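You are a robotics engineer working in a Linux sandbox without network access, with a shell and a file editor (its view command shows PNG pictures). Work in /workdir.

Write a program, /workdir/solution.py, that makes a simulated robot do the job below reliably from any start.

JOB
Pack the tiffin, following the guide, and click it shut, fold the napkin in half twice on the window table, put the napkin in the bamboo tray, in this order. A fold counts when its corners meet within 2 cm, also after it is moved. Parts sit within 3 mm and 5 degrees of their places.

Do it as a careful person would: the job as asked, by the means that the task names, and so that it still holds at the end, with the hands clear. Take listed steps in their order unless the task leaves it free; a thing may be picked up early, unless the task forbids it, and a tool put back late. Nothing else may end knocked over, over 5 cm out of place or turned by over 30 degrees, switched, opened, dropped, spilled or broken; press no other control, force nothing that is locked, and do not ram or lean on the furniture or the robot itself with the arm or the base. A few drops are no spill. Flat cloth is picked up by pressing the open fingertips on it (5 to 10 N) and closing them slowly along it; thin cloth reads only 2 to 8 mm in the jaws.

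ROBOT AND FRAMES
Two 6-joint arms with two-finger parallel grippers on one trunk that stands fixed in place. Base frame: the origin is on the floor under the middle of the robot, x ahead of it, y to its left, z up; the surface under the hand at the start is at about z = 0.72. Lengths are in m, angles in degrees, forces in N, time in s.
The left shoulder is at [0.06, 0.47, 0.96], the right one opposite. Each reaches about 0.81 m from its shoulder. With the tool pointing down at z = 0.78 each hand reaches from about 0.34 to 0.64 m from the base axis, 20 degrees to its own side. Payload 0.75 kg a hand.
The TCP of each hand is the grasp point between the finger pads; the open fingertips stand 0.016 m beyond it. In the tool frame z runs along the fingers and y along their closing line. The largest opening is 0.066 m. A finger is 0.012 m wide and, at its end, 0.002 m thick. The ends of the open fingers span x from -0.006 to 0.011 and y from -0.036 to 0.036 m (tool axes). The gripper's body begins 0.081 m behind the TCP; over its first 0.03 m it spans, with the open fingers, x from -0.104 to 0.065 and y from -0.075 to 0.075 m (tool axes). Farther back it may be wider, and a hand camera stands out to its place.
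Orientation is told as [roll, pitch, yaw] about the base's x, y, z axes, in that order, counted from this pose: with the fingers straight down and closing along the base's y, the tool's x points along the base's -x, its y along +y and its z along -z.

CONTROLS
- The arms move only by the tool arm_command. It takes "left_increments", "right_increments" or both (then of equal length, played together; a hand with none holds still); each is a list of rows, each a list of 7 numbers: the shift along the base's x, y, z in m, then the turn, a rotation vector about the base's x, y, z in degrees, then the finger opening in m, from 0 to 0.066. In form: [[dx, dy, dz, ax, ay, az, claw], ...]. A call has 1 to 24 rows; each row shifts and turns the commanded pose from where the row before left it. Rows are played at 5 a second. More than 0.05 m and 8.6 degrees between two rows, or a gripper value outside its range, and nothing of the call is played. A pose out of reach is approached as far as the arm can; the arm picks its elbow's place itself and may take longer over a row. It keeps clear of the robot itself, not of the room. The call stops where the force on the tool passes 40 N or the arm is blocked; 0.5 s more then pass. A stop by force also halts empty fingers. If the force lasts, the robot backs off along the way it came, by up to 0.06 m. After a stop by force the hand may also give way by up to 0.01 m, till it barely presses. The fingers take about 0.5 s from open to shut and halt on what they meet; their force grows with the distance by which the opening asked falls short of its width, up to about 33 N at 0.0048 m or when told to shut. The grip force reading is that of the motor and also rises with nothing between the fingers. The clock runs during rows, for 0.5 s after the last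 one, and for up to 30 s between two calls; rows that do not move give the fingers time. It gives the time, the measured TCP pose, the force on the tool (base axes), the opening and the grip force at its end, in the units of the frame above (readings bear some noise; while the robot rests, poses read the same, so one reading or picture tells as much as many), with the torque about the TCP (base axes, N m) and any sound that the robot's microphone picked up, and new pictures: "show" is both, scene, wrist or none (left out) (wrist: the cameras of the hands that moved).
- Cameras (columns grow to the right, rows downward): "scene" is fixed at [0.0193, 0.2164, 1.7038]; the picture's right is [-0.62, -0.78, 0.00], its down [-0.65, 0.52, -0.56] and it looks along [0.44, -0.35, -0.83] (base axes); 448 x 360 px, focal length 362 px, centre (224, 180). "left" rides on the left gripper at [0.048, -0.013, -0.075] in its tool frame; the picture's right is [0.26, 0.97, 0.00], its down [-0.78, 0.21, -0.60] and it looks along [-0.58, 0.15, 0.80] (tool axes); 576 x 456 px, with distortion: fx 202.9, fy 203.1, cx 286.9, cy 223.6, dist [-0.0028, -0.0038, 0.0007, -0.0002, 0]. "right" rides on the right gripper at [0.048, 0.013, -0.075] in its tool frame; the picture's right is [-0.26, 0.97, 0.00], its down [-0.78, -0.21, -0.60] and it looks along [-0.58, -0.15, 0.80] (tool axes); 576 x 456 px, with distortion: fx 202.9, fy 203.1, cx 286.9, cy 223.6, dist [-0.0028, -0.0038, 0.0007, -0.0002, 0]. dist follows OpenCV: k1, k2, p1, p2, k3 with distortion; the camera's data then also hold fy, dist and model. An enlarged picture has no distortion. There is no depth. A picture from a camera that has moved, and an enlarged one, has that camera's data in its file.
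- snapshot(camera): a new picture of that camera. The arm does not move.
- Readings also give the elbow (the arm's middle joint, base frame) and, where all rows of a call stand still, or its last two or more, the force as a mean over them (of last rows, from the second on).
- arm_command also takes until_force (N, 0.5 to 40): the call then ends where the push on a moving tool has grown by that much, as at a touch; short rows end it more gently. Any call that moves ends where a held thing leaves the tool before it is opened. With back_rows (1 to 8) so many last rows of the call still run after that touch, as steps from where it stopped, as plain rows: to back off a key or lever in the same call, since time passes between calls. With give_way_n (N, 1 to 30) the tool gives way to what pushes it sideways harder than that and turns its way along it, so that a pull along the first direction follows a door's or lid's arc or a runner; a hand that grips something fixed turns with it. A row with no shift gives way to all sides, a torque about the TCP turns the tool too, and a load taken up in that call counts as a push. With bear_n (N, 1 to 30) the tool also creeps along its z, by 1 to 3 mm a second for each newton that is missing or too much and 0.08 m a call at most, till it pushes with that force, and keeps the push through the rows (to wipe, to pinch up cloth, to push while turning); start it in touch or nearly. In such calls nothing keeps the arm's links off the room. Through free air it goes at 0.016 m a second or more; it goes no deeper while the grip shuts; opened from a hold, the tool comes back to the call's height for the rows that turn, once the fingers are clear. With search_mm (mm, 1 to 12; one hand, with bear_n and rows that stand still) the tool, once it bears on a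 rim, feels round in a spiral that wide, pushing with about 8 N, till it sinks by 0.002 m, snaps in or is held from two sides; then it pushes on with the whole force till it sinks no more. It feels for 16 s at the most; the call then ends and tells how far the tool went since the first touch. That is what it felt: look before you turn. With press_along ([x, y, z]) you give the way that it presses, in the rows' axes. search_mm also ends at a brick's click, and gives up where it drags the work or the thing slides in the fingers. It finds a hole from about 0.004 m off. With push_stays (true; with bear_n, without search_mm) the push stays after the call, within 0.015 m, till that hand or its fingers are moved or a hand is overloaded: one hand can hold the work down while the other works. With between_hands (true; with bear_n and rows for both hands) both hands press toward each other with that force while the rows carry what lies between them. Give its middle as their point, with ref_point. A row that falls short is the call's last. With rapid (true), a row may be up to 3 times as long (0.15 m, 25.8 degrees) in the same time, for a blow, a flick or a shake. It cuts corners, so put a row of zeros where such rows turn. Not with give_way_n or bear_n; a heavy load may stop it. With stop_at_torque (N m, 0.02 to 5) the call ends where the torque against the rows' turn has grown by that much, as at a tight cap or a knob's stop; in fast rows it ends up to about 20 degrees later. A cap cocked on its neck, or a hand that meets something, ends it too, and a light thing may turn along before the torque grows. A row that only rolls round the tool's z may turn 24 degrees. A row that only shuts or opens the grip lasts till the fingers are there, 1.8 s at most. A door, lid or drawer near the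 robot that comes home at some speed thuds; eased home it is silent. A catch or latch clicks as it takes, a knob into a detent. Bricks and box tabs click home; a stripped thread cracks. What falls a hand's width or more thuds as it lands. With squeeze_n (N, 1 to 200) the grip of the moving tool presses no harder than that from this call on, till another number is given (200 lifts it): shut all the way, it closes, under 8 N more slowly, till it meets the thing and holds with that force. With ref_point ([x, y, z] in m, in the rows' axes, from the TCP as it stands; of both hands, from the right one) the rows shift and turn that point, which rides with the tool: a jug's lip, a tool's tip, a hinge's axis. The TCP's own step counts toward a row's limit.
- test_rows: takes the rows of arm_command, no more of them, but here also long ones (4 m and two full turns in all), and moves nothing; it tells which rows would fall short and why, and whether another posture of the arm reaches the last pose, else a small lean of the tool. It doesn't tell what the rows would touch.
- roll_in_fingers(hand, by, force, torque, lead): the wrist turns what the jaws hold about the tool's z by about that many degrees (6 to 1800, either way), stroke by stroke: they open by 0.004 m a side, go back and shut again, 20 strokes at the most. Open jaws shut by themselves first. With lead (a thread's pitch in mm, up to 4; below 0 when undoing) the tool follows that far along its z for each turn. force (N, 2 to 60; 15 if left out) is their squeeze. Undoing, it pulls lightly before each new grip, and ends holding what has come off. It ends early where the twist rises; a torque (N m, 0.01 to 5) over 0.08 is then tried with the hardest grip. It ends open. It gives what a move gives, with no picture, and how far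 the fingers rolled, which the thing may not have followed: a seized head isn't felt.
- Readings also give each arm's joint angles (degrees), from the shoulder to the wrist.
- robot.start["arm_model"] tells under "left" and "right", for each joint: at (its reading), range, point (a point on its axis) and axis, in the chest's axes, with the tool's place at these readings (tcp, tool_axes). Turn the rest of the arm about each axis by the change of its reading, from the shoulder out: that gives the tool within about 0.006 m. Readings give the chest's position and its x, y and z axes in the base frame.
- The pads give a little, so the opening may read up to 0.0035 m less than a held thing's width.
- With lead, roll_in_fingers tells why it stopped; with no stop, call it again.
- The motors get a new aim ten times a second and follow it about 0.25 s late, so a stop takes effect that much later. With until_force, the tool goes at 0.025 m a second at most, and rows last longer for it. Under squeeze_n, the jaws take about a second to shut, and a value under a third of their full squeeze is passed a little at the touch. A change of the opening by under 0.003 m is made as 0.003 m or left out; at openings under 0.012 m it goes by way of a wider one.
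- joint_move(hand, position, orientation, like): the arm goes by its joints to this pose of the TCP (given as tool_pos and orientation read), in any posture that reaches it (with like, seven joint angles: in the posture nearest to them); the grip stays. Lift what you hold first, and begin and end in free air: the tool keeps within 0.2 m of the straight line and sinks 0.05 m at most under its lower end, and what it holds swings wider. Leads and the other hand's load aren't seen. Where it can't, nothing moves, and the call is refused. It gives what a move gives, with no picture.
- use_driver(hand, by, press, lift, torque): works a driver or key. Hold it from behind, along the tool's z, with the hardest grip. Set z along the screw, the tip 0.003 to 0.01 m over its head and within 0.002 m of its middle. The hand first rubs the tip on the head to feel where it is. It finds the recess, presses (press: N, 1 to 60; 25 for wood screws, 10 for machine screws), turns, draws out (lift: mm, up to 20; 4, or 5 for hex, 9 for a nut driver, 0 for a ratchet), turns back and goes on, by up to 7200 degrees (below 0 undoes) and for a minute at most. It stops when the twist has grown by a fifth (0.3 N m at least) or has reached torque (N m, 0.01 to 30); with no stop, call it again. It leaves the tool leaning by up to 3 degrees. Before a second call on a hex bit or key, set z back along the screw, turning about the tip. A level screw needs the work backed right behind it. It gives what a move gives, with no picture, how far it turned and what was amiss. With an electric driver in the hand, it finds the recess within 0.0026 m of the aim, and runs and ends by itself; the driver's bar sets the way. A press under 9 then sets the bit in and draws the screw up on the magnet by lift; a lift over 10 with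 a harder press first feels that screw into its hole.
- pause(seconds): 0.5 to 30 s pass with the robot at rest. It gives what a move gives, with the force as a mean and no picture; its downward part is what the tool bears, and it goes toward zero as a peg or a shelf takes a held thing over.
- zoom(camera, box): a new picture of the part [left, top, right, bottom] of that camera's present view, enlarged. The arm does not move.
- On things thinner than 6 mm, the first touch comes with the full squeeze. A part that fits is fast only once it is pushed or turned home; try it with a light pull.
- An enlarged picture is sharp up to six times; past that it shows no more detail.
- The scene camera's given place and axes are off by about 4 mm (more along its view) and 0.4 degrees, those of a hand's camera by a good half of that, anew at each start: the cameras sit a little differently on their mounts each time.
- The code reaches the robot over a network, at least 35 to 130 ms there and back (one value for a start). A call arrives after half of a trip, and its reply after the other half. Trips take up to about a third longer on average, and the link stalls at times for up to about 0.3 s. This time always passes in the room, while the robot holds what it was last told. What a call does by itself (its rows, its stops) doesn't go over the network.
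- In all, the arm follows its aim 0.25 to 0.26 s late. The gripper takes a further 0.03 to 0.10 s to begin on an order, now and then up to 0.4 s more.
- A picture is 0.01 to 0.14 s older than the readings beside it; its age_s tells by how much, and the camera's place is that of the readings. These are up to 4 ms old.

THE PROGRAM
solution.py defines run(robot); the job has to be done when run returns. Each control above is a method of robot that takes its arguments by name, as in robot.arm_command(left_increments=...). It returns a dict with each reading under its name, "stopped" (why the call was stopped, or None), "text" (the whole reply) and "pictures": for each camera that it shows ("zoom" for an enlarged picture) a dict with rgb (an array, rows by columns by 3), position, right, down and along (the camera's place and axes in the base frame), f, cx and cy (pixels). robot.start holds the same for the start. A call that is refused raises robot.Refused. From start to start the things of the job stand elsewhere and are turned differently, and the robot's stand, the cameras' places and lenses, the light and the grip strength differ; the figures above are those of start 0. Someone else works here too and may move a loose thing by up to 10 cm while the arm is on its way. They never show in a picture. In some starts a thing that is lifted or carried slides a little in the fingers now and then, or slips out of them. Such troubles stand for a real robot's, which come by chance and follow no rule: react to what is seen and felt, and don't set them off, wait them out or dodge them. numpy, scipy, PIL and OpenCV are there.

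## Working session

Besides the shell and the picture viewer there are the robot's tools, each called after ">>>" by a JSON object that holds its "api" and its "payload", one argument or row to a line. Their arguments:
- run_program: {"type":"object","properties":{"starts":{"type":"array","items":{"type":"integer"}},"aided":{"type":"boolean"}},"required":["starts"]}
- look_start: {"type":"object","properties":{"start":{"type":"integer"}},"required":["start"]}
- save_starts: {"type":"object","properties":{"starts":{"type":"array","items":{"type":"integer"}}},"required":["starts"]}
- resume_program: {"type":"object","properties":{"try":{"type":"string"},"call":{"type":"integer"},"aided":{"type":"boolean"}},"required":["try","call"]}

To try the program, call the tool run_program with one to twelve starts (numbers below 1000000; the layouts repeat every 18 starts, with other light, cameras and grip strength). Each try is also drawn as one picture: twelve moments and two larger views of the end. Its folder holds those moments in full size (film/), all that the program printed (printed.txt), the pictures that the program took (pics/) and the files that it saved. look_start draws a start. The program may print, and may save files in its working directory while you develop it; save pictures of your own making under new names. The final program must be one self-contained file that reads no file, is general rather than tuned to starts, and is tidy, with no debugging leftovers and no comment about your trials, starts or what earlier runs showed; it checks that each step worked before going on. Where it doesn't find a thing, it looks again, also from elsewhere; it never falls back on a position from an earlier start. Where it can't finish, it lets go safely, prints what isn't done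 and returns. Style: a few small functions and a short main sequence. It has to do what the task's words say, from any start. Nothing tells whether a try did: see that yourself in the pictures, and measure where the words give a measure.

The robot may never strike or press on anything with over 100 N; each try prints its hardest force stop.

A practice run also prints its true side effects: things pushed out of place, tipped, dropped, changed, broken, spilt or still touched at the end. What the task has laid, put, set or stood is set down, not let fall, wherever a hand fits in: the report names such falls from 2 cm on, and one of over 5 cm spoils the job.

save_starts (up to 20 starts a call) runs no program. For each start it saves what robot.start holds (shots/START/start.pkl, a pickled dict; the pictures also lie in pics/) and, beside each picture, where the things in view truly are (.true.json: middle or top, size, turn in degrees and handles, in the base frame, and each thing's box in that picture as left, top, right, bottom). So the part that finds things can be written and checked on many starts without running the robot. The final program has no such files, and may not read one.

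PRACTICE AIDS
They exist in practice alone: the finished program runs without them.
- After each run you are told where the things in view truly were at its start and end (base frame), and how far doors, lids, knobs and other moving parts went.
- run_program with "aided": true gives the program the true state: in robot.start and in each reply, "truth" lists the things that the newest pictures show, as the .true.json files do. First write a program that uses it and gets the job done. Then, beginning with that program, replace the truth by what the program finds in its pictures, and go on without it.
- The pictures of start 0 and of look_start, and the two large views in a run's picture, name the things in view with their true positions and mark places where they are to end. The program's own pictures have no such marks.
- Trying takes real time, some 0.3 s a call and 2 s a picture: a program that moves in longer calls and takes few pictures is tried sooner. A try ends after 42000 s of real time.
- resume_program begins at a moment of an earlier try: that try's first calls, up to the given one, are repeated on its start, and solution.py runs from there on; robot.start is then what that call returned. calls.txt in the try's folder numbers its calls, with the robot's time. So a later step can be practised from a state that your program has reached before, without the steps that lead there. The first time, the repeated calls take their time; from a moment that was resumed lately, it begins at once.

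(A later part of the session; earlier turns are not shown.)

>>> {"api": "resume_program", "payload": {
  "try": "194_start242",
  "call": 397,
  "aided": true
}}

```text
start 242: the program ran to its end; ended at 498 s after 52 calls; force stops 0; side effects: none; picture: runs/196_start242/film.png
truly, at the start (base frame, m): yellow rice tin middle [0.53, -0.465, 0.752], turned -90.0 degrees; roti roll middle [0.286, -0.484, 0.739], turned 3.0 degrees; roti roll middle [0.354, -0.465, 0.739], turned 0.0 degrees; roti roll middle [0.414, -0.465, 0.739], turned 0.0 degrees; laddoo sweet middle [0.456, -0.22, 0.747], turned -20.0 degrees; laddoo sweet middle [0.501, -0.33, 0.747], turned -90.0 degrees; laddoo sweet middle [0.566, -0.212, 0.747], turned 37.0 degrees; laddoo sweet middle [0.534, -0.274, 0.747], turned 172.0 degrees; red tiffin tin middle [0.335, -0.602, 0.752], turned -90.0 degrees; green tiffin tin middle [0.42, -0.728, 0.755], turned -90.0 degrees; tiffin lid middle [0.52, -0.615, 0.744], turned -90.0 degrees; napkin middle [0.399, 0.097, 0.72], its own corners [[0.26, 0.229, 0.721], [0.266, -0.031, 0.721], [0.529, -0.029, 0.721], [0.523, 0.231, 0.722]], 100% lying open; window table top [0.605, -0.45, 0.72], turned -90.0 degrees; tray top [0.314, -0.304, 0.733], turned -88.0 degrees; bamboo tray middle [0.314, -0.304, 0.739], turned -88.0 degrees; blue board middle [0.435, -0.49, 0.724], turned -90.0 degrees
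truly, at the end (base frame, m): yellow rice tin middle [0.529, -0.47, 0.752], turned -89.0 degrees; laddoo sweet middle [0.511, -0.447, 0.831], turned 82.0 degrees; laddoo sweet middle [0.55, -0.488, 0.831], turned -61.0 degrees; laddoo sweet middle [0.512, -0.487, 0.831], turned -125.0 degrees; laddoo sweet middle [0.547, -0.451, 0.831], turned -162.0 degrees; red tiffin tin middle [0.529, -0.47, 0.792], turned -84.0 degrees; green tiffin tin middle [0.529, -0.47, 0.835], turned -86.0 degrees; tiffin lid middle [0.52, -0.615, 0.744], turned -90.0 degrees; napkin middle [0.399, 0.097, 0.72], its own corners [[0.26, 0.229, 0.721], [0.266, -0.031, 0.721], [0.529, -0.029, 0.721], [0.523, 0.231, 0.722]], 100% lying open; tray top [0.314, -0.304, 0.733], turned -88.0 degrees; tiffin guide middle [0.749, -0.443, 0.853], turned -85.0 degrees; blue board middle [0.435, -0.49, 0.724], turned -90.0 degrees; bamboo tray middle [0.314, -0.304, 0.739], turned -88.0 degrees
[[1.5, 0.1], [0.3, 1.1], [0.0, -1.0], [1.4, 2.2]]
tip [-21, -17, 0] w 45 y-136 l0 tin [1.5, -3.8, 0.1] wall 11 False
tip [-22, -17, -3] w 45 y-137 l0 tin [1.5, -3.8, 0.1] wall 11 False
tip [-22, -18, -17] w 45 y-137 l1 tin [1.5, -3.8, 0.1] wall 3 False
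tip [-19, -17, -26] w 44 y-136 l0 tin [1.5, -3.8, 0.1] wall 3 False
tip [-19, -16, -27] w 44 y-136 l0 tin [1.5, -3.8, 0.1] wall 3 False
tip [-22, -16, -30] w 44 y-136 l1 tin [-1.6, -5.8, -0.9] wall 1 False
tip [-22, -17, -30] w 44 y-136 l1 tin [-2.6, -5.8, -0.9] wall 2 False
tip [-23, -17, -32] w 36 y-137 l1 tin [-1.6, -4.8, 0.1] wall 3 False
tip [-24, -18, -31] w 36 y-136 l1 tin [-3.6, -5.8, 0.1] wall 4 False
tip [-24, -18, -31] w 36 y-136 l1 tin [-3.6, -5.8, 0.1] wall 4 False
tip [-23, -19, -32] w 36 y-137 l1 tin [-3.6, -6.8, 0.1] wall 6 False
tip [-23, -19, -32] w 36 y-137 l1 tin [-3.6, -6.8, 0.1] wall 5 False
tip [-23, -19, -32] w 36 y-137 l1 tin [-4.6, -6.8, 0.1] wall 6 False
tip [-23, -20, -32] w 36 y-137 l1 tin [-3.6, -6.8, 0.1] wall 5 False
tip [-23, -20, -32] w 36 y-137 l1 tin [-3.6, -7.8, 0.1] wall 5 False
tip [-23, -20, -32] w 36 y-137 l1 tin [-3.6, -7.8, 0.1] wall 5 False
tip [-23, -20, -32] w 41 y-137 l1 tin [-3.6, -9.8, 0.1] wall 3 False
tip [-23, -24, 22] w 43 y-137 l1 tin [-4.6, -9.8, 0.1] wall 55 False
[[1.4, 1.4], [0.5, 3.6], [-1.6, -0.5], [2.0, 2.6]]
```

```bash
cd /workdir && echo 0.19 > var.txt
```

```text
(no output)
```

>>> {"api": "resume_program", "payload": {
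  "try": "194_start242",
  "call": 397,
  "aided": true
}}

```text
start 242: the program ran to its end; ended at 500 s after 51 calls; force stops 0; side effects: none; picture: runs/197_start242/film.png
truly, at the start (base frame, m): yellow rice tin middle [0.53, -0.465, 0.752], turned -90.0 degrees; roti roll middle [0.286, -0.484, 0.739], turned 3.0 degrees; roti roll middle [0.354, -0.465, 0.739], turned 0.0 degrees; roti roll middle [0.414, -0.465, 0.739], turned 0.0 degrees; laddoo sweet middle [0.456, -0.22, 0.747], turned -20.0 degrees; laddoo sweet middle [0.501, -0.33, 0.747], turned -90.0 degrees; laddoo sweet middle [0.566, -0.212, 0.747], turned 37.0 degrees; laddoo sweet middle [0.534, -0.274, 0.747], turned 172.0 degrees; red tiffin tin middle [0.335, -0.602, 0.752], turned -90.0 degrees; green tiffin tin middle [0.42, -0.728, 0.755], turned -90.0 degrees; tiffin lid middle [0.52, -0.615, 0.744], turned -90.0 degrees; napkin middle [0.399, 0.097, 0.72], its own corners [[0.26, 0.229, 0.721], [0.266, -0.031, 0.721], [0.529, -0.029, 0.721], [0.523, 0.231, 0.722]], 100% lying open; window table top [0.605, -0.45, 0.72], turned -90.0 degrees; tray top [0.314, -0.304, 0.733], turned -88.0 degrees; bamboo tray middle [0.314, -0.304, 0.739], turned -88.0 degrees; blue board middle [0.435, -0.49, 0.724], turned -90.0 degrees
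truly, at the end (base frame, m): yellow rice tin middle [0.535, -0.464, 0.752], turned -90.0 degrees; laddoo sweet middle [0.516, -0.443, 0.831], turned 82.0 degrees; laddoo sweet middle [0.556, -0.483, 0.831], turned -63.0 degrees; laddoo sweet middle [0.516, -0.484, 0.831], turned -126.0 degrees; laddoo sweet middle [0.554, -0.446, 0.831], turned -164.0 degrees; red tiffin tin middle [0.535, -0.464, 0.792], turned -86.0 degrees; green tiffin tin middle [0.535, -0.464, 0.835], turned -88.0 degrees; tiffin lid middle [0.52, -0.615, 0.744], turned -90.0 degrees; napkin middle [0.399, 0.097, 0.72], its own corners [[0.26, 0.229, 0.721], [0.266, -0.031, 0.721], [0.529, -0.029, 0.721], [0.523, 0.231, 0.722]], 100% lying open; tray top [0.314, -0.304, 0.733], turned -88.0 degrees; tiffin guide middle [0.749, -0.443, 0.853], turned -85.0 degrees; blue board middle [0.435, -0.49, 0.724], turned -90.0 degrees; bamboo tray middle [0.314, -0.304, 0.739], turned -88.0 degrees
[[1.5, 0.1], [0.3, 1.1], [0.0, -1.0], [1.4, 2.2]]
tip [-14, -12, 39] w 45 y-136 l12 tin [1.5, -3.8, 0.1] wall 55 False
tip [-20, -18, 1] w 45 y-137 l10 tin [1.5, -3.8, 0.1] wall 13 False
tip [-21, -15, -3] w 45 y-136 l10 tin [1.5, -3.8, 0.1] wall 12 False
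tip [-22, -18, -18] w 45 y-137 l11 tin [1.5, -3.8, 0.1] wall 5 False
tip [-23, -19, -29] w 45 y-137 l11 tin [1.5, -3.8, 0.1] wall 3 False
tip [-22, -19, -32] w 41 y-136 l10 tin [1.5, -3.8, 0.1] wall 3 False
tip [-23, -18, -32] w 41 y-136 l10 tin [1.5, -3.8, 0.1] wall 2 False
tip [-22, -17, -30] w 42 y-136 l10 tin [1.5, -3.8, 0.1] wall 4 False
tip [-22, -16, -30] w 36 y-136 l10 tin [1.5, -3.8, 0.1] wall 6 False
tip [-22, -19, -29] w 36 y-136 l11 tin [1.5, -3.8, 0.1] wall 6 False
tip [-23, -21, -30] w 36 y-136 l11 tin [1.5, -3.8, 0.1] wall 4 False
tip [-23, -21, -30] w 36 y-136 l11 tin [1.5, -3.8, 0.1] wall 4 False
tip [-22, -19, -30] w 36 y-136 l10 tin [1.5, -3.8, 0.1] wall 6 False
tip [-22, -20, -30] w 36 y-136 l10 tin [1.5, -3.8, 0.1] wall 6 False
tip [-22, -20, -29] w 43 y-136 l10 tin [1.5, -3.8, 0.1] wall 4 False
tip [-18, -14, 27] w 43 y-136 l10 tin [1.5, -3.8, 0.1] wall 55 False
[[1.2, 0.4], [0.0, 2.1], [-0.3, -0.7], [0.7, 0.0]]
```

```bash
cd /workdir && sed -i 's/for lean in np.linspace(0.02, 0.34, 5)\]/for lean in (0.19, 0.26, 0.33)]/' src/60_tiffin.py && ./final.sh && python3 unused.py && diff solution.py old/final_193.py; cp solution.py old/final_198.py; sed -n 1,40p solution.py; grep -n -i "open(\|pickle\|truth\|start [0-9]\|trial\|earlier run\|debug" solution.py
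```

```text
0
1865 solution.py
undefined []
unused globals []
long 6 163
909c909
<              for yaw in outward + np.linspace(-0.4, 0.4, 17) for lean in (0.19, 0.26, 0.33)]
---
>              for yaw in outward + np.linspace(-0.4, 0.4, 17) for lean in np.linspace(0.02, 0.34, 5)]
"""Pack the tiffin, fold the napkin twice and lay it in the bamboo tray."""
import re
from collections import namedtuple
from contextlib import suppress
from functools import cache
from itertools import product

import cv2
import numpy as np
from scipy.ndimage import map_coordinates
from scipy.optimize import least_squares
from scipy.spatial import cKDTree
from scipy.spatial.transform import Rotation

TABLE_Z, BOARD_Z, TRAY_FLOOR = 0.720, 0.729, 0.733
BOARD_HALF = np.array([0.165, 0.300])
OPEN = 0.066
TIP = np.array([0.004, 0.0, 0.016])            # the fingertips' middle, in tool axes
UP = np.array([0.0, 0.0, 1.0])
DOWN_POSE = np.diag([-1.0, 1.0, -1.0])


class Trouble(Exception):
    """A step that cannot be finished."""


class Mishap(Trouble):
    """Something went wrong, and the step may be tried again."""


# ---------------------------------------------------------------- geometry

def turn(vector):
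    return Rotation.from_rotvec(vector).as_matrix()


def turn_between(a, b):
    """The rotation vector, in base axes, that takes orientation a to b."""
    return Rotation.from_matrix(b @ a.T).as_rotvec()
```

>>> {"api": "run_program", "payload": {
  "starts": [248,249,250,251,252,253,254,255,256,257,258,259]
}}

```text
start 248: the program ran to its end; ended at 904 s after 706 calls; force stops 0; side effects: none; picture: runs/198_start248/film.png
truly, at the start (base frame, m): yellow rice tin middle [0.58, -0.415, 0.752], turned -90.0 degrees; roti roll middle [0.344, -0.415, 0.739], turned 0.0 degrees; roti roll middle [0.401, -0.389, 0.739], turned -38.0 degrees; roti roll middle [0.464, -0.415, 0.739], turned 0.0 degrees; laddoo sweet middle [0.551, -0.205, 0.747], turned -90.0 degrees; laddoo sweet middle [0.551, -0.28, 0.747], turned -90.0 degrees; laddoo sweet middle [0.622, -0.187, 0.747], turned -172.0 degrees; laddoo sweet middle [0.607, -0.252, 0.747], turned 122.0 degrees; red tiffin tin middle [0.385, -0.552, 0.752], turned -90.0 degrees; green tiffin tin middle [0.47, -0.678, 0.755], turned -90.0 degrees; tiffin lid middle [0.57, -0.565, 0.744], turned -90.0 degrees; napkin middle [0.516, 0.141, 0.72], its own corners [[0.357, 0.246, 0.721], [0.407, -0.009, 0.721], [0.666, 0.039, 0.721], [0.615, 0.294, 0.722]], 100% lying open; tray top [0.417, -0.242, 0.733], turned -90.0 degrees; bamboo tray middle [0.417, -0.242, 0.739], turned -90.0 degrees; blue board middle [0.485, -0.44, 0.724], turned -90.0 degrees
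truly, at the end (base frame, m): yellow rice tin middle [0.582, -0.417, 0.752], turned -91.0 degrees; red tiffin tin middle [0.582, -0.417, 0.792], turned -91.0 degrees; green tiffin tin middle [0.582, -0.417, 0.835], turned -91.0 degrees; tiffin lid middle [0.582, -0.417, 0.871], turned -91.0 degrees; napkin middle [0.419, -0.243, 0.737], its own corners [[0.357, -0.184, 0.736], [0.363, -0.178, 0.734], [0.363, -0.175, 0.735], [0.365, -0.178, 0.736]], 27% lying open; tray top [0.417, -0.242, 0.733], turned -90.0 degrees; bamboo tray middle [0.417, -0.242, 0.739], turned -90.0 degrees; blue board middle [0.485, -0.44, 0.724], turned -90.0 degrees

start 249: the program ran to its end; ended at 965 s after 793 calls; force stops 0; side effects: none; picture: runs/198_start249/film.png
truly, at the start (base frame, m): yellow rice tin middle [0.58, -0.415, 0.752], turned -90.0 degrees; roti roll middle [0.344, -0.415, 0.739], turned 0.0 degrees; roti roll middle [0.404, -0.443, 0.739], turned 84.0 degrees; roti roll middle [0.464, -0.415, 0.739], turned 0.0 degrees; laddoo sweet middle [0.631, -0.101, 0.737], turned -37.0 degrees; laddoo sweet middle [0.551, -0.28, 0.747], turned -90.0 degrees; laddoo sweet middle [0.547, -0.199, 0.747], turned -94.0 degrees; laddoo sweet middle [0.606, -0.213, 0.747], turned -109.0 degrees; red tiffin tin middle [0.385, -0.552, 0.752], turned -90.0 degrees; green tiffin tin middle [0.47, -0.678, 0.755], turned -90.0 degrees; tiffin lid middle [0.57, -0.565, 0.744], turned -90.0 degrees; napkin middle [0.506, 0.154, 0.72], its own corners [[0.379, 0.296, 0.721], [0.364, 0.037, 0.721], [0.626, 0.018, 0.721], [0.641, 0.277, 0.722]], 100% lying open; tray top [0.41, -0.215, 0.733], turned 88.0 degrees; blue board middle [0.485, -0.44,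 0.724], turned -90.0 degrees; bamboo tray middle [0.41, -0.215, 0.739], turned 88.0 degrees; tiffin guide middle [0.79, -0.431, 0.853], turned -86.0 degrees
truly, at the end (base frame, m): yellow rice tin middle [0.584, -0.414, 0.752], turned -90.0 degrees; red tiffin tin middle [0.584, -0.414, 0.792], turned -89.0 degrees; green tiffin tin middle [0.584, -0.414, 0.835], turned -91.0 degrees; tiffin lid middle [0.584, -0.414, 0.871], turned -90.0 degrees; napkin middle [0.406, -0.212, 0.737], its own corners [[0.348, -0.148, 0.736], [0.349, -0.148, 0.734], [0.35, -0.147, 0.734], [0.352, -0.146, 0.735]], 27% lying open; tray top [0.408, -0.22, 0.733], turned 90.0 degrees; bamboo tray middle [0.408, -0.22, 0.739], turned 90.0 degrees; blue board middle [0.485, -0.44, 0.724], turned -90.0 degrees

start 250: the program ran to its end; ended at 959 s after 719 calls; force stops 0; side effects: none; picture: runs/198_start250/film.png
truly, at the start (base frame, m): yellow rice tin middle [0.526, -0.457, 0.752], turned -180.0 degrees; roti roll middle [0.296, -0.444, 0.739], turned 0.0 degrees; roti roll middle [0.356, -0.445, 0.739], turned 0.0 degrees; roti roll middle [0.41, -0.427, 0.739], turned 27.0 degrees; laddoo sweet middle [0.54, -0.228, 0.747], turned -100.0 degrees; laddoo sweet middle [0.504, -0.311, 0.747], turned -90.0 degrees; laddoo sweet middle [0.597, -0.216, 0.747], turned 10.0 degrees; laddoo sweet middle [0.563, -0.353, 0.747], turned -152.0 degrees; red tiffin tin middle [0.336, -0.581, 0.752], turned -90.0 degrees; green tiffin tin middle [0.42, -0.708, 0.755], turned -90.0 degrees; tiffin lid middle [0.521, -0.596, 0.744], turned -90.0 degrees; napkin middle [0.43, 0.123, 0.72], its own corners [[0.311, 0.272, 0.721], [0.281, 0.014, 0.721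], [0.542, -0.019, 0.721], [0.571, 0.239, 0.722]], 100% lying open; tray top [0.37, -0.272, 0.733], turned -90.0 degrees; blue board middle [0.437, -0.47, 0.724], turned -90.0 degrees; bamboo tray middle [0.37, -0.272, 0.739], turned -90.0 degrees
truly, at the end (base frame, m): yellow rice tin middle [0.527, -0.456, 0.752], turned -179.0 degrees; red tiffin tin middle [0.527, -0.456, 0.792], turned -86.0 degrees; green tiffin tin middle [0.527, -0.456, 0.835], turned -91.0 degrees; tiffin lid middle [0.527, -0.456, 0.871], turned -91.0 degrees; napkin middle [0.378, -0.272, 0.738], its own corners [[0.316, -0.211, 0.736], [0.318, -0.214, 0.734], [0.319, -0.209, 0.734], [0.322, -0.205, 0.736]], 26% lying open; tray top [0.37, -0.272, 0.733], turned -90.0 degrees; bamboo tray middle [0.37, -0.272, 0.739], turned -90.0 degrees; blue board middle [0.437, -0.47, 0.724], turned -90.0 degrees

start 251: the program ran to its end; ended at 883 s after 685 calls; force stops 0; side effects: none; picture: runs/198_start251/film.png
truly, at the start (base frame, m): yellow rice tin middle [0.53, -0.465, 0.752], turned -90.0 degrees; roti roll middle [0.294, -0.465, 0.739], turned 0.0 degrees; roti roll middle [0.354, -0.465, 0.739], turned 0.0 degrees; roti roll middle [0.414, -0.465, 0.739], turned 0.0 degrees; laddoo sweet middle [0.501, -0.255, 0.747], turned -90.0 degrees; laddoo sweet middle [0.497, -0.363, 0.747], turned 170.0 degrees; laddoo sweet middle [0.578, -0.21, 0.747], turned 98.0 degrees; laddoo sweet middle [0.572, -0.277, 0.747], turned 101.0 degrees; red tiffin tin middle [0.335, -0.602, 0.752], turned -90.0 degrees; green tiffin tin middle [0.42, -0.728, 0.755], turned -90.0 degrees; tiffin lid middle [0.52, -0.615, 0.744], turned -90.0 degrees; napkin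 middle [0.355, 0.082, 0.72], its own corners [[0.226, 0.223, 0.721], [0.214, -0.037, 0.721], [0.477, -0.052, 0.721], [0.488, 0.207, 0.722]], 100% lying open; tray top [0.367, -0.292, 0.733], turned -90.0 degrees; bamboo tray middle [0.367, -0.292, 0.739], turned -90.0 degrees; blue board middle [0.435, -0.49, 0.724], turned -90.0 degrees
truly, at the end (base frame, m): yellow rice tin middle [0.537, -0.465, 0.752], turned -90.0 degrees; red tiffin tin middle [0.538, -0.465, 0.792], turned -89.0 degrees; green tiffin tin middle [0.538, -0.465, 0.835], turned -89.0 degrees; tiffin lid middle [0.538, -0.465, 0.871], turned -95.0 degrees; napkin middle [0.367, -0.288, 0.737], its own corners [[0.303, -0.234, 0.734], [0.312, -0.222, 0.734], [0.314, -0.22, 0.734], [0.306, -0.229, 0.734]], 28% lying open; tray top [0.367, -0.292, 0.733], turned -90.0 degrees; bamboo tray middle [0.367, -0.292, 0.739], turned -90.0 degrees; blue board middle [0.435, -0.49, 0.724], turned -90.0 degrees; tiffin guide middle [0.738, -0.356, 0.853], turned -94.0 degrees

start 252: the program ran to its end; ended at 865 s after 651 calls; force stops 0; side effects: none; picture: runs/198_start252/film.png
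truly, at the start (base frame, m): yellow rice tin middle [0.53, -0.465, 0.752], turned -90.0 degrees; roti roll middle [0.294, -0.465, 0.739], turned 0.0 degrees; roti roll middle [0.437, -0.562, 0.739], turned -176.0 degrees; roti roll middle [0.414, -0.465, 0.739], turned 0.0 degrees; laddoo sweet middle [0.501, -0.255, 0.747], turned -90.0 degrees; laddoo sweet middle [0.496, -0.31, 0.747], turned 172.0 degrees; laddoo sweet middle [0.563, -0.206, 0.747], turned -82.0 degrees; laddoo sweet middle [0.587, -0.339, 0.747], turned 156.0 degrees; red tiffin tin middle [0.335, -0.602, 0.752], turned -90.0 degrees; green tiffin tin middle [0.42, -0.728, 0.755], turned -90.0 degrees; tiffin lid middle [0.52, -0.615, 0.744], turned -90.0 degrees; napkin middle [0.421, 0.065, 0.72], its own corners [[0.334, 0.235, 0.721], [0.253, -0.012, 0.721], [0.502, -0.097, 0.721], [0.582, 0.15, 0.722]], 100% lying open; tray top [0.367, -0.292, 0.733], turned -90.0 degrees; bamboo tray middle [0.367, -0.292, 0.739], turned -90.0 degrees; blue board middle [0.435, -0.49, 0.724], turned -90.0 degrees
truly, at the end (base frame, m): yellow rice tin middle [0.534, -0.464, 0.752], turned -90.0 degrees; red tiffin tin middle [0.534, -0.464, 0.792], turned -90.0 degrees; green tiffin tin middle [0.534, -0.464, 0.835], turned -87.0 degrees; tiffin lid middle [0.534, -0.464, 0.871], turned -90.0 degrees; napkin middle [0.37, -0.292, 0.739], its own corners [[0.316, -0.224, 0.735], [0.322, -0.224, 0.734], [0.323, -0.226, 0.735], [0.321, -0.219, 0.736]], 26% lying open; tray top [0.367, -0.292, 0.733], turned -90.0 degrees; bamboo tray middle [0.367, -0.292, 0.739], turned -90.0 degrees; blue board middle [0.435, -0.49, 0.724], turned -90.0 degrees

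start 253: the program ran to its end; ended at 871 s after 672 calls; force stops 0; side effects: none; picture: runs/198_start253/film.png
truly, at the start (base frame, m): yellow rice tin middle [0.578, -0.411, 0.752], turned -90.0 degrees; roti roll middle [0.342, -0.412, 0.739], turned 0.0 degrees; roti roll middle [0.402, -0.412, 0.739], turned 0.0 degrees; roti roll middle [0.455, -0.423, 0.739], turned 15.0 degrees; laddoo sweet middle [0.549, -0.202, 0.747], turned -90.0 degrees; laddoo sweet middle [0.549, -0.277, 0.747], turned -90.0 degrees; laddoo sweet middle [0.625, -0.17, 0.747], turned -158.0 degrees; laddoo sweet middle [0.641, -0.254, 0.747], turned -134.0 degrees; red tiffin tin middle [0.383, -0.549, 0.752], turned -90.0 degrees; green tiffin tin middle [0.469, -0.675, 0.755], turned -90.0 degrees; tiffin lid middle [0.568, -0.562, 0.744], turned -90.0 degrees; napkin middle [0.452, 0.172, 0.72], its own corners [[0.339, 0.326, 0.721], [0.299, 0.069, 0.721], [0.558, 0.025, 0.721], [0.598, 0.282, 0.722]], 100% lying open; tray top [0.415, -0.239, 0.733], turned -90.0 degrees; bamboo tray middle [0.415, -0.239, 0.739], turned -90.0 degrees; blue board middle [0.483, -0.437, 0.724], turned -90.0 degrees
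truly, at the end (base frame, m): yellow rice tin middle [0.581, -0.41, 0.752], turned -89.0 degrees; red tiffin tin middle [0.581, -0.41, 0.792], turned -88.0 degrees; green tiffin tin middle [0.581, -0.41, 0.835], turned -88.0 degrees; tiffin lid middle [0.581, -0.41, 0.871], turned -90.0 degrees; napkin middle [0.414, -0.237, 0.737], its own corners [[0.355, -0.184, 0.737], [0.35, -0.179, 0.734], [0.35, -0.177, 0.734], [0.355, -0.177, 0.736]], 27% lying open; tray top [0.415, -0.239, 0.733], turned -90.0 degrees; bamboo tray middle [0.415, -0.239, 0.739], turned -90.0 degrees; blue board middle [0.483, -0.437, 0.724], turned -90.0 degrees

start 254: the program ran to its end; ended at 1327 s after 1049 calls; force stops 0; side effects: none; picture: runs/198_start254/film.png
truly, at the start (base frame, m): yellow rice tin middle [0.575, -0.418, 0.752], turned -91.0 degrees; roti roll middle [0.344, -0.376, 0.739], turned 93.0 degrees; roti roll middle [0.358, -0.438, 0.739], turned -47.0 degrees; roti roll middle [0.461, -0.429, 0.739], turned -76.0 degrees; laddoo sweet middle [0.642, -0.199, 0.747], turned -9.0 degrees; laddoo sweet middle [0.549, -0.282, 0.747], turned -91.0 degrees; laddoo sweet middle [0.647, -0.094, 0.736], turned -139.0 degrees; laddoo sweet middle [0.645, -0.27, 0.747], turned 7.0 degrees; red tiffin tin middle [0.377, -0.55, 0.752], turned -91.0 degrees; green tiffin tin middle [0.458, -0.678, 0.755], turned -91.0 degrees; tiffin lid middle [0.561, -0.568, 0.744], turned -91.0 degrees; napkin middle [0.445, 0.134, 0.72], its own corners [[0.276, 0.224, 0.721], [0.351, -0.025, 0.721], [0.604, 0.047, 0.721], [0.529, 0.296, 0.722]], 100% lying open; window table top [0.655, -0.4, 0.72], turned -90.0 degrees; tray top [0.417, -0.241,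 0.733], turned -91.0 degrees; blue board middle [0.479, -0.441, 0.724], turned -91.0 degrees; bamboo tray middle [0.417, -0.241, 0.739], turned -91.0 degrees
truly, at the end (base frame, m): yellow rice tin middle [0.571, -0.417, 0.752], turned -91.0 degrees; red tiffin tin middle [0.571, -0.417, 0.792], turned -91.0 degrees; green tiffin tin middle [0.571, -0.417, 0.835], turned -89.0 degrees; tiffin lid middle [0.571, -0.417, 0.871], turned -92.0 degrees; napkin middle [0.418, -0.234, 0.737], its own corners [[0.352, -0.179, 0.736], [0.357, -0.175, 0.734], [0.357, -0.175, 0.735], [0.36, -0.17, 0.736]], 26% lying open; tray top [0.417, -0.241, 0.733], turned -91.0 degrees; bamboo tray middle [0.417, -0.241, 0.739], turned -91.0 degrees; blue board middle [0.48, -0.441, 0.724], turned -91.0 degrees

start 255: the program ran to its end; ended at 993 s after 748 calls; force stops 0; side effects: none; picture: runs/198_start255/film.png
truly, at the start (base frame, m): yellow rice tin middle [0.53, -0.465, 0.752], turned -90.0 degrees; roti roll middle [0.294, -0.465, 0.739], turned 0.0 degrees; roti roll middle [0.354, -0.465, 0.739], turned 0.0 degrees; roti roll middle [0.426, -0.443, 0.739], turned 148.0 degrees; laddoo sweet middle [0.501, -0.255, 0.747], turned -90.0 degrees; laddoo sweet middle [0.501, -0.33, 0.747], turned -90.0 degrees; laddoo sweet middle [0.593, -0.206, 0.747], turned 35.0 degrees; laddoo sweet middle [0.569, -0.33, 0.747], turned -90.0 degrees; red tiffin tin middle [0.335, -0.602, 0.752], turned -90.0 degrees; green tiffin tin middle [0.42, -0.728, 0.755], turned -90.0 degrees; tiffin lid middle [0.52, -0.615, 0.744], turned -90.0 degrees; napkin middle [0.433, 0.092, 0.72], its own corners [[0.309, 0.237, 0.721], [0.288, -0.022, 0.721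], [0.55, -0.047, 0.721], [0.571, 0.212, 0.722]], 100% lying open; window table top [0.605, -0.45, 0.72], turned -90.0 degrees; tray top [0.367, -0.265, 0.733], turned -88.0 degrees; bamboo tray middle [0.367, -0.265, 0.739], turned -88.0 degrees; blue board middle [0.435, -0.49, 0.724], turned -90.0 degrees
truly, at the end (base frame, m): yellow rice tin middle [0.531, -0.464, 0.752], turned -90.0 degrees; red tiffin tin middle [0.531, -0.464, 0.792], turned -91.0 degrees; green tiffin tin middle [0.531, -0.464, 0.835], turned -87.0 degrees; tiffin lid middle [0.531, -0.464, 0.871], turned -90.0 degrees; napkin middle [0.369, -0.261, 0.737], its own corners [[0.304, -0.203, 0.734], [0.314, -0.192, 0.734], [0.314, -0.193, 0.734], [0.313, -0.197, 0.737]], 27% lying open; tray top [0.367, -0.265, 0.733], turned -88.0 degrees; bamboo tray middle [0.367, -0.265, 0.739], turned -88.0 degrees; blue board middle [0.435, -0.49, 0.724], turned -90.0 degrees
green tin: the green tin is not in the fingers; trying again
laddoo: stopped in row 4 (right hand): the held thing left the tool; the commanded pose is now the measured one; trying again

start 256: the program ran to its end; ended at 856 s after 661 calls; force stops 0; side effects: none; picture: runs/198_start256/film.png
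truly, at the start (base frame, m): yellow rice tin middle [0.528, -0.429, 0.752], turned -90.0 degrees; roti roll middle [0.309, -0.409, 0.739], turned 97.0 degrees; roti roll middle [0.431, -0.532, 0.739], turned -172.0 degrees; roti roll middle [0.412, -0.43, 0.739], turned 0.0 degrees; laddoo sweet middle [0.498, -0.294, 0.747], turned -90.0 degrees; laddoo sweet middle [0.593, -0.297, 0.747], turned -177.0 degrees; red tiffin tin middle [0.333, -0.567, 0.752], turned -90.0 degrees; green tiffin tin middle [0.419, -0.693, 0.755], turned -90.0 degrees; tiffin lid middle [0.518, -0.579, 0.744], turned -90.0 degrees; napkin middle [0.361, 0.124, 0.72], its own corners [[0.215, 0.247, 0.721], [0.236, -0.013, 0.721], [0.498, 0.005, 0.721], [0.477, 0.264, 0.722]], 100% lying open; window table top [0.605, -0.45, 0.72], turned -90.0 degrees; tray top [0.364, -0.257, 0.733], turned -90.0 degrees; blue board middle [0.433, -0.455, 0.724], turned -90.0 degrees; bamboo tray middle [0.364, -0.257, 0.739], turned -90.0 degrees
truly, at the end (base frame, m): yellow rice tin middle [0.527, -0.431, 0.752], turned -90.0 degrees; red tiffin tin middle [0.527, -0.431, 0.792], turned -89.0 degrees; green tiffin tin middle [0.527, -0.431, 0.835], turned -91.0 degrees; tiffin lid middle [0.527, -0.431, 0.871], turned -90.0 degrees; napkin middle [0.364, -0.25, 0.737], its own corners [[0.3, -0.193, 0.736], [0.302, -0.19, 0.734], [0.303, -0.19, 0.734], [0.305, -0.187, 0.736]], 26% lying open; window table top [0.605, -0.45, 0.72], turned -90.0 degrees; tray top [0.364, -0.257, 0.733], turned -90.0 degrees; bamboo tray middle [0.364, -0.257, 0.739], turned -90.0 degrees; blue board middle [0.433, -0.455, 0.724], turned -90.0 degrees

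start 257: the program ran to its end; ended at 944 s after 751 calls; force stops 0; side effects: none; picture: runs/198_start257/film.png
truly, at the start (base frame, m): yellow rice tin middle [0.549, -0.444, 0.752], turned -105.0 degrees; roti roll middle [0.294, -0.465, 0.739], turned 0.0 degrees; roti roll middle [0.353, -0.445, 0.739], turned -95.0 degrees; roti roll middle [0.414, -0.465, 0.739], turned 0.0 degrees; laddoo sweet middle [0.514, -0.217, 0.747], turned 164.0 degrees; laddoo sweet middle [0.501, -0.33, 0.747], turned -90.0 degrees; laddoo sweet middle [0.569, -0.255, 0.747], turned -90.0 degrees; laddoo sweet middle [0.599, -0.312, 0.747], turned -76.0 degrees; red tiffin tin middle [0.335, -0.602, 0.752], turned -90.0 degrees; green tiffin tin middle [0.42, -0.728, 0.755], turned -90.0 degrees; tiffin lid middle [0.52, -0.615, 0.744], turned -90.0 degrees; napkin middle [0.371, 0.098, 0.72], its own corners [[0.254, 0.249, 0.721], [0.221, -0.009, 0.721], [0.481, -0.046, 0.721], [0.514, 0.212, 0.722]], 100% lying open; tray top [0.367, -0.292, 0.733], turned -90.0 degrees; bamboo tray middle [0.367, -0.292, 0.739], turned -90.0 degrees; blue board middle [0.435, -0.49, 0.724], turned -90.0 degrees
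truly, at the end (base frame, m): yellow rice tin middle [0.55, -0.445, 0.752], turned -105.0 degrees; red tiffin tin middle [0.55, -0.445, 0.792], turned -91.0 degrees; green tiffin tin middle [0.55, -0.445, 0.835], turned -90.0 degrees; tiffin lid middle [0.55, -0.445, 0.871], turned -90.0 degrees; napkin middle [0.369, -0.289, 0.737], its own corners [[0.301, -0.233, 0.735], [0.31, -0.242, 0.734], [0.312, -0.224, 0.734], [0.308, -0.221, 0.735]], 27% lying open; tray top [0.367, -0.292, 0.733], turned -90.0 degrees; bamboo tray middle [0.367, -0.292, 0.739], turned -90.0 degrees; blue board middle [0.435, -0.49, 0.724], turned -90.0 degrees

start 258: the program ran to its end; ended at 1060 s after 816 calls; force stops 0; side effects: none; picture: runs/198_start258/film.png
truly, at the start (base frame, m): yellow rice tin middle [0.53, -0.465, 0.752], turned -90.0 degrees; roti roll middle [0.302, -0.484, 0.739], turned -146.0 degrees; roti roll middle [0.354, -0.465, 0.739], turned 0.0 degrees; roti roll middle [0.414, -0.465, 0.739], turned 0.0 degrees; laddoo sweet middle [0.501, -0.255, 0.747], turned -90.0 degrees; laddoo sweet middle [0.501, -0.33, 0.747], turned -90.0 degrees; laddoo sweet middle [0.569, -0.255, 0.747], turned -90.0 degrees; laddoo sweet middle [0.569, -0.33, 0.747], turned -90.0 degrees; red tiffin tin middle [0.335, -0.602, 0.752], turned -90.0 degrees; green tiffin tin middle [0.42, -0.728, 0.755], turned -90.0 degrees; tiffin lid middle [0.52, -0.615, 0.744], turned -90.0 degrees; napkin middle [0.429, 0.079, 0.72], its own corners [[0.319, 0.235, 0.721], [0.274, -0.021, 0.721], [0.532, -0.07, 0.721], [0.577, 0.186, 0.722]], 100% lying open; tray top [0.367, -0.292, 0.733], turned -90.0 degrees; blue board middle [0.435, -0.49,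 0.724], turned -90.0 degrees; bamboo tray middle [0.367, -0.292, 0.739], turned -90.0 degrees
truly, at the end (base frame, m): yellow rice tin middle [0.531, -0.465, 0.752], turned -90.0 degrees; red tiffin tin middle [0.531, -0.465, 0.792], turned -89.0 degrees; green tiffin tin middle [0.531, -0.465, 0.835], turned -88.0 degrees; tiffin lid middle [0.531, -0.465, 0.871], turned -91.0 degrees; napkin middle [0.371, 0.157, 0.723], its own corners [[0.415, 0.027, 0.729], [0.24, 0.205, 0.721], [0.237, 0.204, 0.722], [0.417, 0.031, 0.728]], 53% lying open; window table top [0.605, -0.45, 0.72], turned -90.0 degrees; tray top [0.367, -0.292, 0.733], turned -90.0 degrees; bamboo tray middle [0.367, -0.292, 0.739], turned -90.0 degrees; blue board middle [0.435, -0.49, 0.724], turned -90.0 degrees
napkin: the napkin's edge is not in sight; trying again
napkin: the napkin's edge is not in sight; trying again
napkin: the napkin's edge is not in sight; trying again
napkin: the napkin's edge is not in sight; trying again
napkin: the napkin's edge is not in sight; trying again
napkin: the napkin's edge is not in sight; trying again
napkin: the napkin's edge is not in sight; trying again
Not done: fold the napkin twice; put the napkin in the tray (the napkin does not let itself be folded)

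start 259: the program ran to its end; ended at 852 s after 622 calls; force stops 0; side effects: none; picture: runs/198_start259/film.png
truly, at the start (base frame, m): yellow rice tin middle [0.525, -0.463, 0.752], turned -90.0 degrees; roti roll middle [0.289, -0.462, 0.739], turned 0.0 degrees; roti roll middle [0.339, -0.478, 0.739], turned -157.0 degrees; roti roll middle [0.409, -0.462, 0.739], turned 0.0 degrees; laddoo sweet middle [0.497, -0.253, 0.747], turned -90.0 degrees; laddoo sweet middle [0.497, -0.328, 0.747], turned -90.0 degrees; laddoo sweet middle [0.565, -0.253, 0.747], turned -90.0 degrees; laddoo sweet middle [0.565, -0.328, 0.747], turned -90.0 degrees; red tiffin tin middle [0.329, -0.599, 0.752], turned -90.0 degrees; green tiffin tin middle [0.414, -0.725, 0.755], turned -90.0 degrees; tiffin lid middle [0.514, -0.613, 0.744], turned -90.0 degrees; napkin middle [0.403, 0.103, 0.72], its own corners [[0.305, 0.267, 0.721], [0.24, 0.015, 0.721], [0.494, -0.054, 0.721], [0.559, 0.198, 0.722]], 100% lying open; window table top [0.605, -0.45, 0.72], turned -90.0 degrees; tray top [0.363, -0.289, 0.733], turned -90.0 degrees; bamboo tray middle [0.363, -0.289, 0.739], turned -90.0 degrees; blue board middle [0.43, -0.488, 0.724], turned -90.0 degrees
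truly, at the end (base frame, m): yellow rice tin middle [0.529, -0.462, 0.752], turned -91.0 degrees; red tiffin tin middle [0.529, -0.462, 0.792], turned -90.0 degrees; green tiffin tin middle [0.529, -0.462, 0.835], turned -88.0 degrees; tiffin lid middle [0.529, -0.462, 0.871], turned -90.0 degrees; napkin middle [0.369, -0.281, 0.737], its own corners [[0.303, -0.226, 0.736], [0.306, -0.22, 0.734], [0.307, -0.219, 0.734], [0.31, -0.219, 0.736]], 27% lying open; tray top [0.363, -0.289, 0.733], turned -90.0 degrees; bamboo tray middle [0.363, -0.289, 0.739], turned -90.0 degrees; blue board middle [0.43, -0.488, 0.724], turned -90.0 degrees
```

```bash
cd /workdir; ls runs/198_start258/pics/*.png | sed 's/.*\///' | sort -n | tail -52 | tr '\n' ' '; echo; ls runs/198_start257/pics/*.png | sed 's/.*\///' | sort -n | tail -16 | tr '\n' ' '; ls runs | tail -3
```

```text
436_right.png 453_right.png 458_right.png 463_right.png 475_right.png 477_right.png 495_right.png 504_right.png 506_right.png 511_left.png 513_left.png 515_left.png 517_left.png 519_left.png 524_left.png 526_left.png 530_left.png 531_right.png 543_left.png 544_right.png 563_left.png 565_left.png 566_right.png 578_left.png 580_left.png 582_left.png 584_left.png 606_left.png 623_left.png 664_right.png 678_left.png 680_left.png 682_left.png 684_left.png 706_left.png 712_left.png 714_left.png 733_left.png 740_left.png 742_left.png 765_left.png 771_left.png 774_left.png 796_left.png 802_left.png 804_left.png 829_left.png 835_left.png 837_left.png 864_left.png 870_left.png 872_left.png 
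609_left.png 610_right.png 625_left.png 627_left.png 629_left.png 631_left.png 652_left.png 694_right.png 717_left.png 722_left.png 726_left.png 743_left.png 745_left.png 765_left.png 791_right.png 803_right.png 198_start257
198_start258
198_start259
```

```bash
cd /workdir && P=runs/198_start258/pics; python3 mont.py 4 400 $P/578_left.png $P/606_left.png $P/623_left.png $P/664_right.png $P/678_left.png $P/682_left.png $P/706_left.png $P/712_left.png $P/733_left.png $P/765_left.png $P/864_left.png $P/870_left.png
```

```text
(no output)
```

View /workdir/v/a.png

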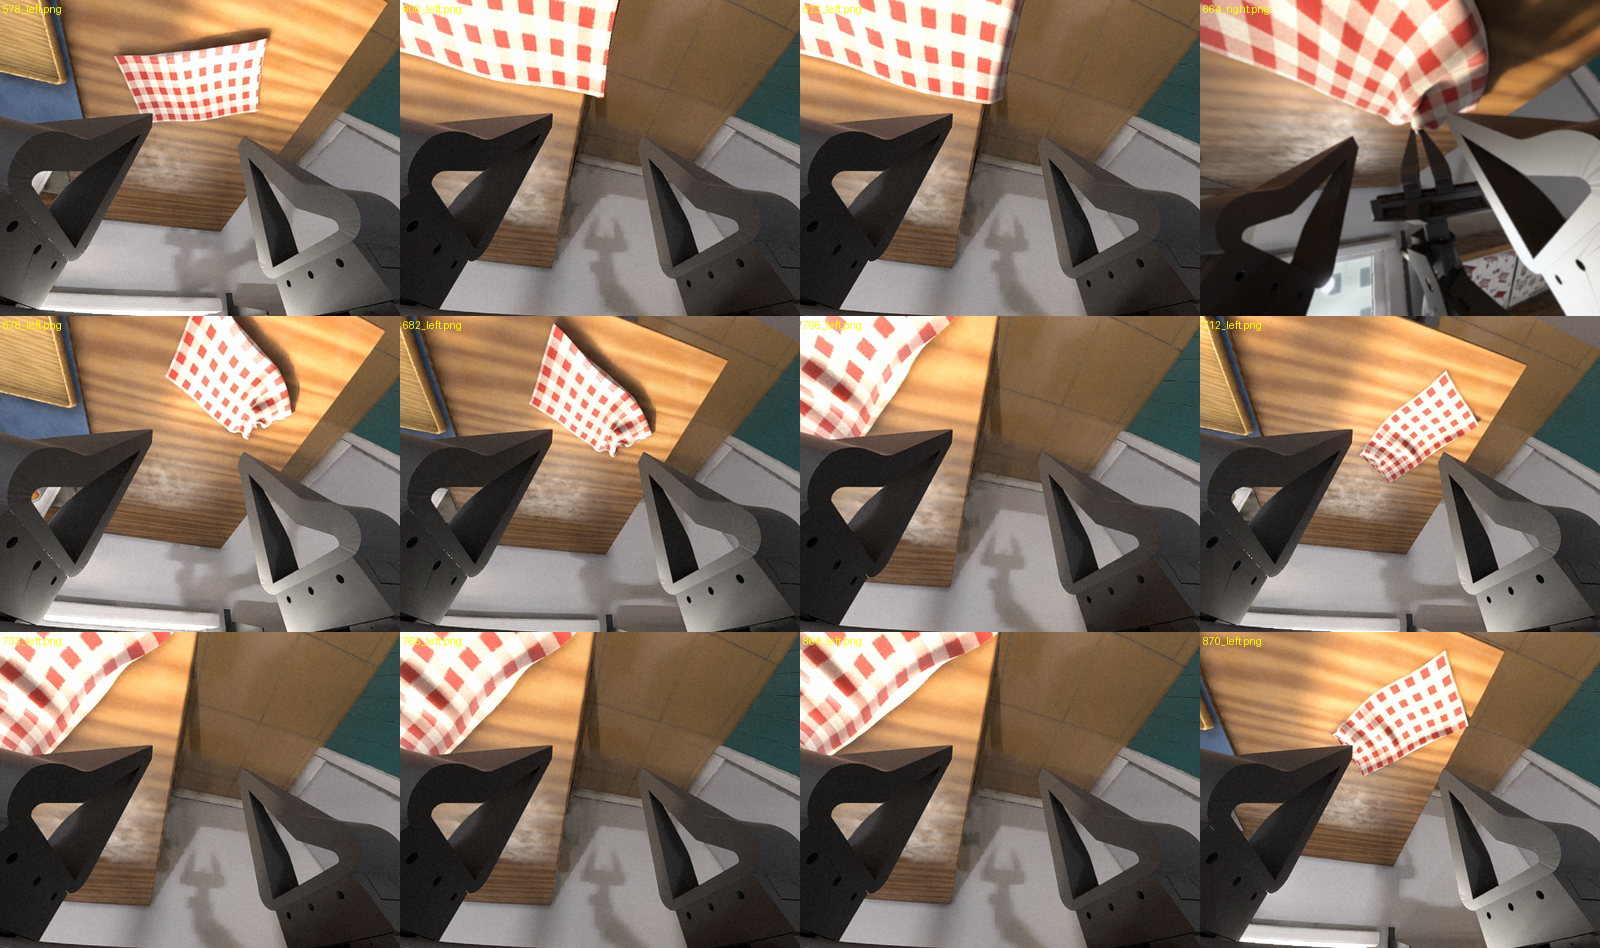

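```bash
cd /workdir && ./build.sh && sed -n 286,338p src/70_napkin.py && grep -n "def retire" -A16 src/*.py | cut -d- -f3- && cat > napviews.py <<'E'
# cache calibrated napkin-phase views of unaided runs: nv/RUN.pkl
from off import *
import off,sys,os
from multiprocessing import Pool
off.DEBUG=lambda *a:None
src=open('off.py').read(); exec(src[src.index('def final_views'):src.index('def final_bench')].replace("0<k<7 and side=='right'","0<k<6").replace('def final_views','def left_views').replace('BOARD_VIEWS',"TABLE_VIEWS['left']"),off.__dict__)
def one(folder):
    out='nv/'+folder[5:]+'.pkl'
    if os.path.exists(out): return
    num=lambda f:int(f.split('/')[-1].split('_')[0])
    Ls=sorted(map(num,glob.glob(folder+'/pics/*_left.json'))); Rs=sorted(map(num,glob.glob(folder+'/pics/*_right.json')))
    if len(Ls)<8: return
    B,V=final_bench(folder); R=B.arm
    k=sum(r<Ls[1] for r in Rs); _,V2=final_views(folder,slice(k-2,k),'right',R)
    L,V3=off.left_views(folder,slice(1,6),'left')
    board=calibrate(V+V2+V3,B.board)
    pickle.dump(dict(board=board,R=(R.offsets,R.mount),L=(L.offsets,L.mount),k=k),open(out,'wb'))
def views(name):
    st=pickle.load(open('nv/'+name+'.pkl','rb')); s0=pickle.load(open('shots/0/start.pkl','rb')); V=[]
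    for side,first in (('left',6),('right',st['k'])):
        A=Arm(FakeRobot(s0),side); A.offsets,A.mount=st[side[0].upper()]; V+=final_views('runs/'+name,slice(first,999),side,A)[1]
    for v in V: v.n=int(v.tag.split('_')[0]); v.tip=v.from_tool(TIP)
    return st['board'],sorted(V,key=lambda v:v.n)
if __name__=='__main__':
    os.makedirs('nv',exist_ok=True)
    with Pool(2) as p: p.map(one,[f for r in sys.argv[1:] for f in sorted(glob.glob('runs/%s_start*'%r))],1)
E
nproc; time OMP_NUM_THREADS=1 python3 napviews.py 198 194 193 181 174 173; ls nv | wc -l
```

```text
def drape(poses, ahead, end, toward):
    """Lift pinched cloth till it hangs, turn its side `ahead` toward a bearing, brush it along and lay it flat up to `end`."""
    start, spin = at(np.mean([arm.tip for arm in poses], 0), TABLE_Z), wrap(toward - ahead)
    holds = {arm: (at(arm.tip - start + 0.002 * unit(at(arm.tip - start, 0)), 0), rot) for arm, (_, rot) in poses.items()}
    (begin, _, lean), *slope = [(end + way * heading(toward) + height * UP, spin, lean) for way, height, lean in BRUSH]
    settle(carry(holds, ahead, [(start + 0.03 * UP, 0, 0)]), 0.003)
    DEBUG("lifted", holds)
    carry(holds, ahead, [(at(start + (begin - start) * k, begin[2]), spin * k, lean * k) for k in (0, 0.25, 0.5, 0.75, 1, 1, 1)])
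    DEBUG("hang", toward)
    settle(carry(holds, ahead, slope, 0.012), 0.004)
    DEBUG("down", toward)
    let_go(poses, toward)
    DEBUG("left", toward)


def let_go(arms, toward):
    """Open the fingers a little, and tip the ridge over forward on the way up."""
    for arm in arms:
        arm.opening = 0.02
    play({arm: [[0] * 6 + [w] for w in (0.012, 0.02)] for arm in arms})
    sweep({arm: [arm.reaching(arm.tip + way * heading(toward) + rise * away(arm.rot), arm.rot) for way, rise in ((0.02, 0.02), (0.025, 0.08))]
           for arm in arms}, 0.01)


def slide_napkin(arm, pose, shift, spin=0.0):
    """Press the open fingertips on the napkin, and draw and turn it on the table."""
    arm.opening, (pos, rot) = OPEN, pose
    arm.move(pos + 0.07 * UP, rot)
    press_on({arm: pose}, LIGHT_PRESS if spin else PRESS)
    DEBUG("see", "on")
    for _ in range(4):
        rest, twist = at(pos + shift - arm.pos, 0), spin - turn_between(rot, arm.rot)[2]
        count = round(max(np.linalg.norm(rest) / 0.008, abs(twist) / 0.07))
        if count:
            play({arm: [[*rest / count, 0, 0, np.degrees(twist) / count, OPEN]] * count}, **LIGHT_PRESS)
    lift_off([arm], 0.016)
    arm.move(arm.pos + 0.06 * UP)


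def line_ends(left, right, box):
    """The hands' poses at both ends of the middle line that runs across the table; None if these are out of easy reach."""
    poses = {}
    for arm, yaw in ((left, box.angle - np.pi / 2), (right, box.angle + np.pi / 2)):
        poses[arm] = pos, rot = arm.reaching(box.middle - heading(yaw) * (box.sides[1] / 2 - 0.017), hand_pose(yaw, 0.21, yaw), yaw)
        if pos[0] < 0.29 or rot[2, 2] > -0.85 or any(arm.posture(pos + rise * UP, rot, 0.08) is None for rise in (0, 0.1)):
            return None
    return poses


def first_fold(left, right, box, red):
    """Pinch both ends of the middle line, let the halves hang together, and draw them toward the robot."""
    poses, left.opening, right.opening = line_ends(left, right, box), RIDGE, RIDGE
    aims = hover(poses, box, red)
src/55_survey.py:57:def retire(arm):
    """Let go of anything still held just over the table, and park."""
    try:
        if arm.opening < 0.005 and 0.0005 < arm.width:
            arm.robot.arm_command(**{f"{arm.side}_increments": [[0, 0, -0.02, 0, 0, 0, 0]] * 16}, until_force=12)
            arm.read(arm.robot.pause(seconds=0.5))
            arm.grip(min(arm.width + 0.015, OPEN), 3)
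            lift_off([arm], 0.016)
        park(arm)
    except (Trouble, arm.robot.Refused) as trouble:
        print(f"The {arm.side} hand is not parked ({trouble})")


# Per view: its place, the hand's turn and lean in degrees, the opening.
TABLE_VIEWS = {"right": [(0.36, 0.0, 0.9, -90, 0, 0.066), (0.36, 0.04, 0.92, 40, 0, 0.066)],
               "left": [(0.36, 0.02, 0.96, -90, 0, 0.066), (0.45, 0.06, 0.9, -120, 0, 0.04), (0.33, -0.06, 0.92, -50, 15, 0.066),
                        (0.33, 0.08, 0.95, 0, 0, 0.04), (0.38, 0.12, 0.86, 70, 0, 0.066)]}
2
59
real	4m42.138s
user	8m57.558s
sys	0m11.813s
```

```bash
cd /workdir && cat > an93.py <<'E'
from napviews import *
import os
def one(name):
    board,V=views(name); out=[]
    for v in V:
        if 'left' in v.tag and v.tip[1]>.27 and abs(v.tip[2]-.795)<.015:
            edge=.30 if board[0]<.46 else .35
            out.append((name,v))
    return out
with Pool(2) as p: R=sum(p.map(one,sorted(f[:-4] for f in os.listdir('nv')),1),[])
pickle.dump(R,open('slid.pkl','wb')); print(len(R))
from collections import Counter
print([(k,c) for k,c in Counter(n for n,_ in R).items() if c!=2])
E
time OMP_NUM_THREADS=1 python3 an93.py; ls -la slid.pkl; cat > an94.py <<'E'
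from napviews import *
R=pickle.load(open('slid.pkl','rb')); ims=[]; seen=set()
from collections import Counter
C=Counter(n for n,_ in R)
for name,v in R:
    if C[name]==2 or (name=='198_start258' and v.n>650): continue
    goal=at(v.tip,TABLE_Z)
    try: c,w=find_corner(v,goal,np.radians(-87),-1)
    except Mishap: c=goal*0
    im=ortho(v,goal+[-.04,-.025,0],.065,cell=.0006,pts=[c]); cv2.putText(im,'%s/%d %+d'%(name[-3:],v.n,1e3*(c-goal)[1]),(3,14),0,.5,(0,0,255),2); ims.append(im)
while len(ims)%6: ims.append(0*ims[0])
cv2.imwrite('a.png',np.vstack([np.hstack(ims[i:i+6]) for i in range(0,len(ims),6)])[...,::-1])
E
python3 an94.py
```

```text
130
[('173_start200', 3), ('173_start208', 3), ('174_start210', 3), ('174_start216', 3), ('194_start237', 3), ('194_start242', 3), ('198_start258', 8)]
-rw-r--r-- 1 agent agent 1214657203 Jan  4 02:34 slid.pkl
real	0m22.452s
user	0m34.898s
sys	0m6.552s
```

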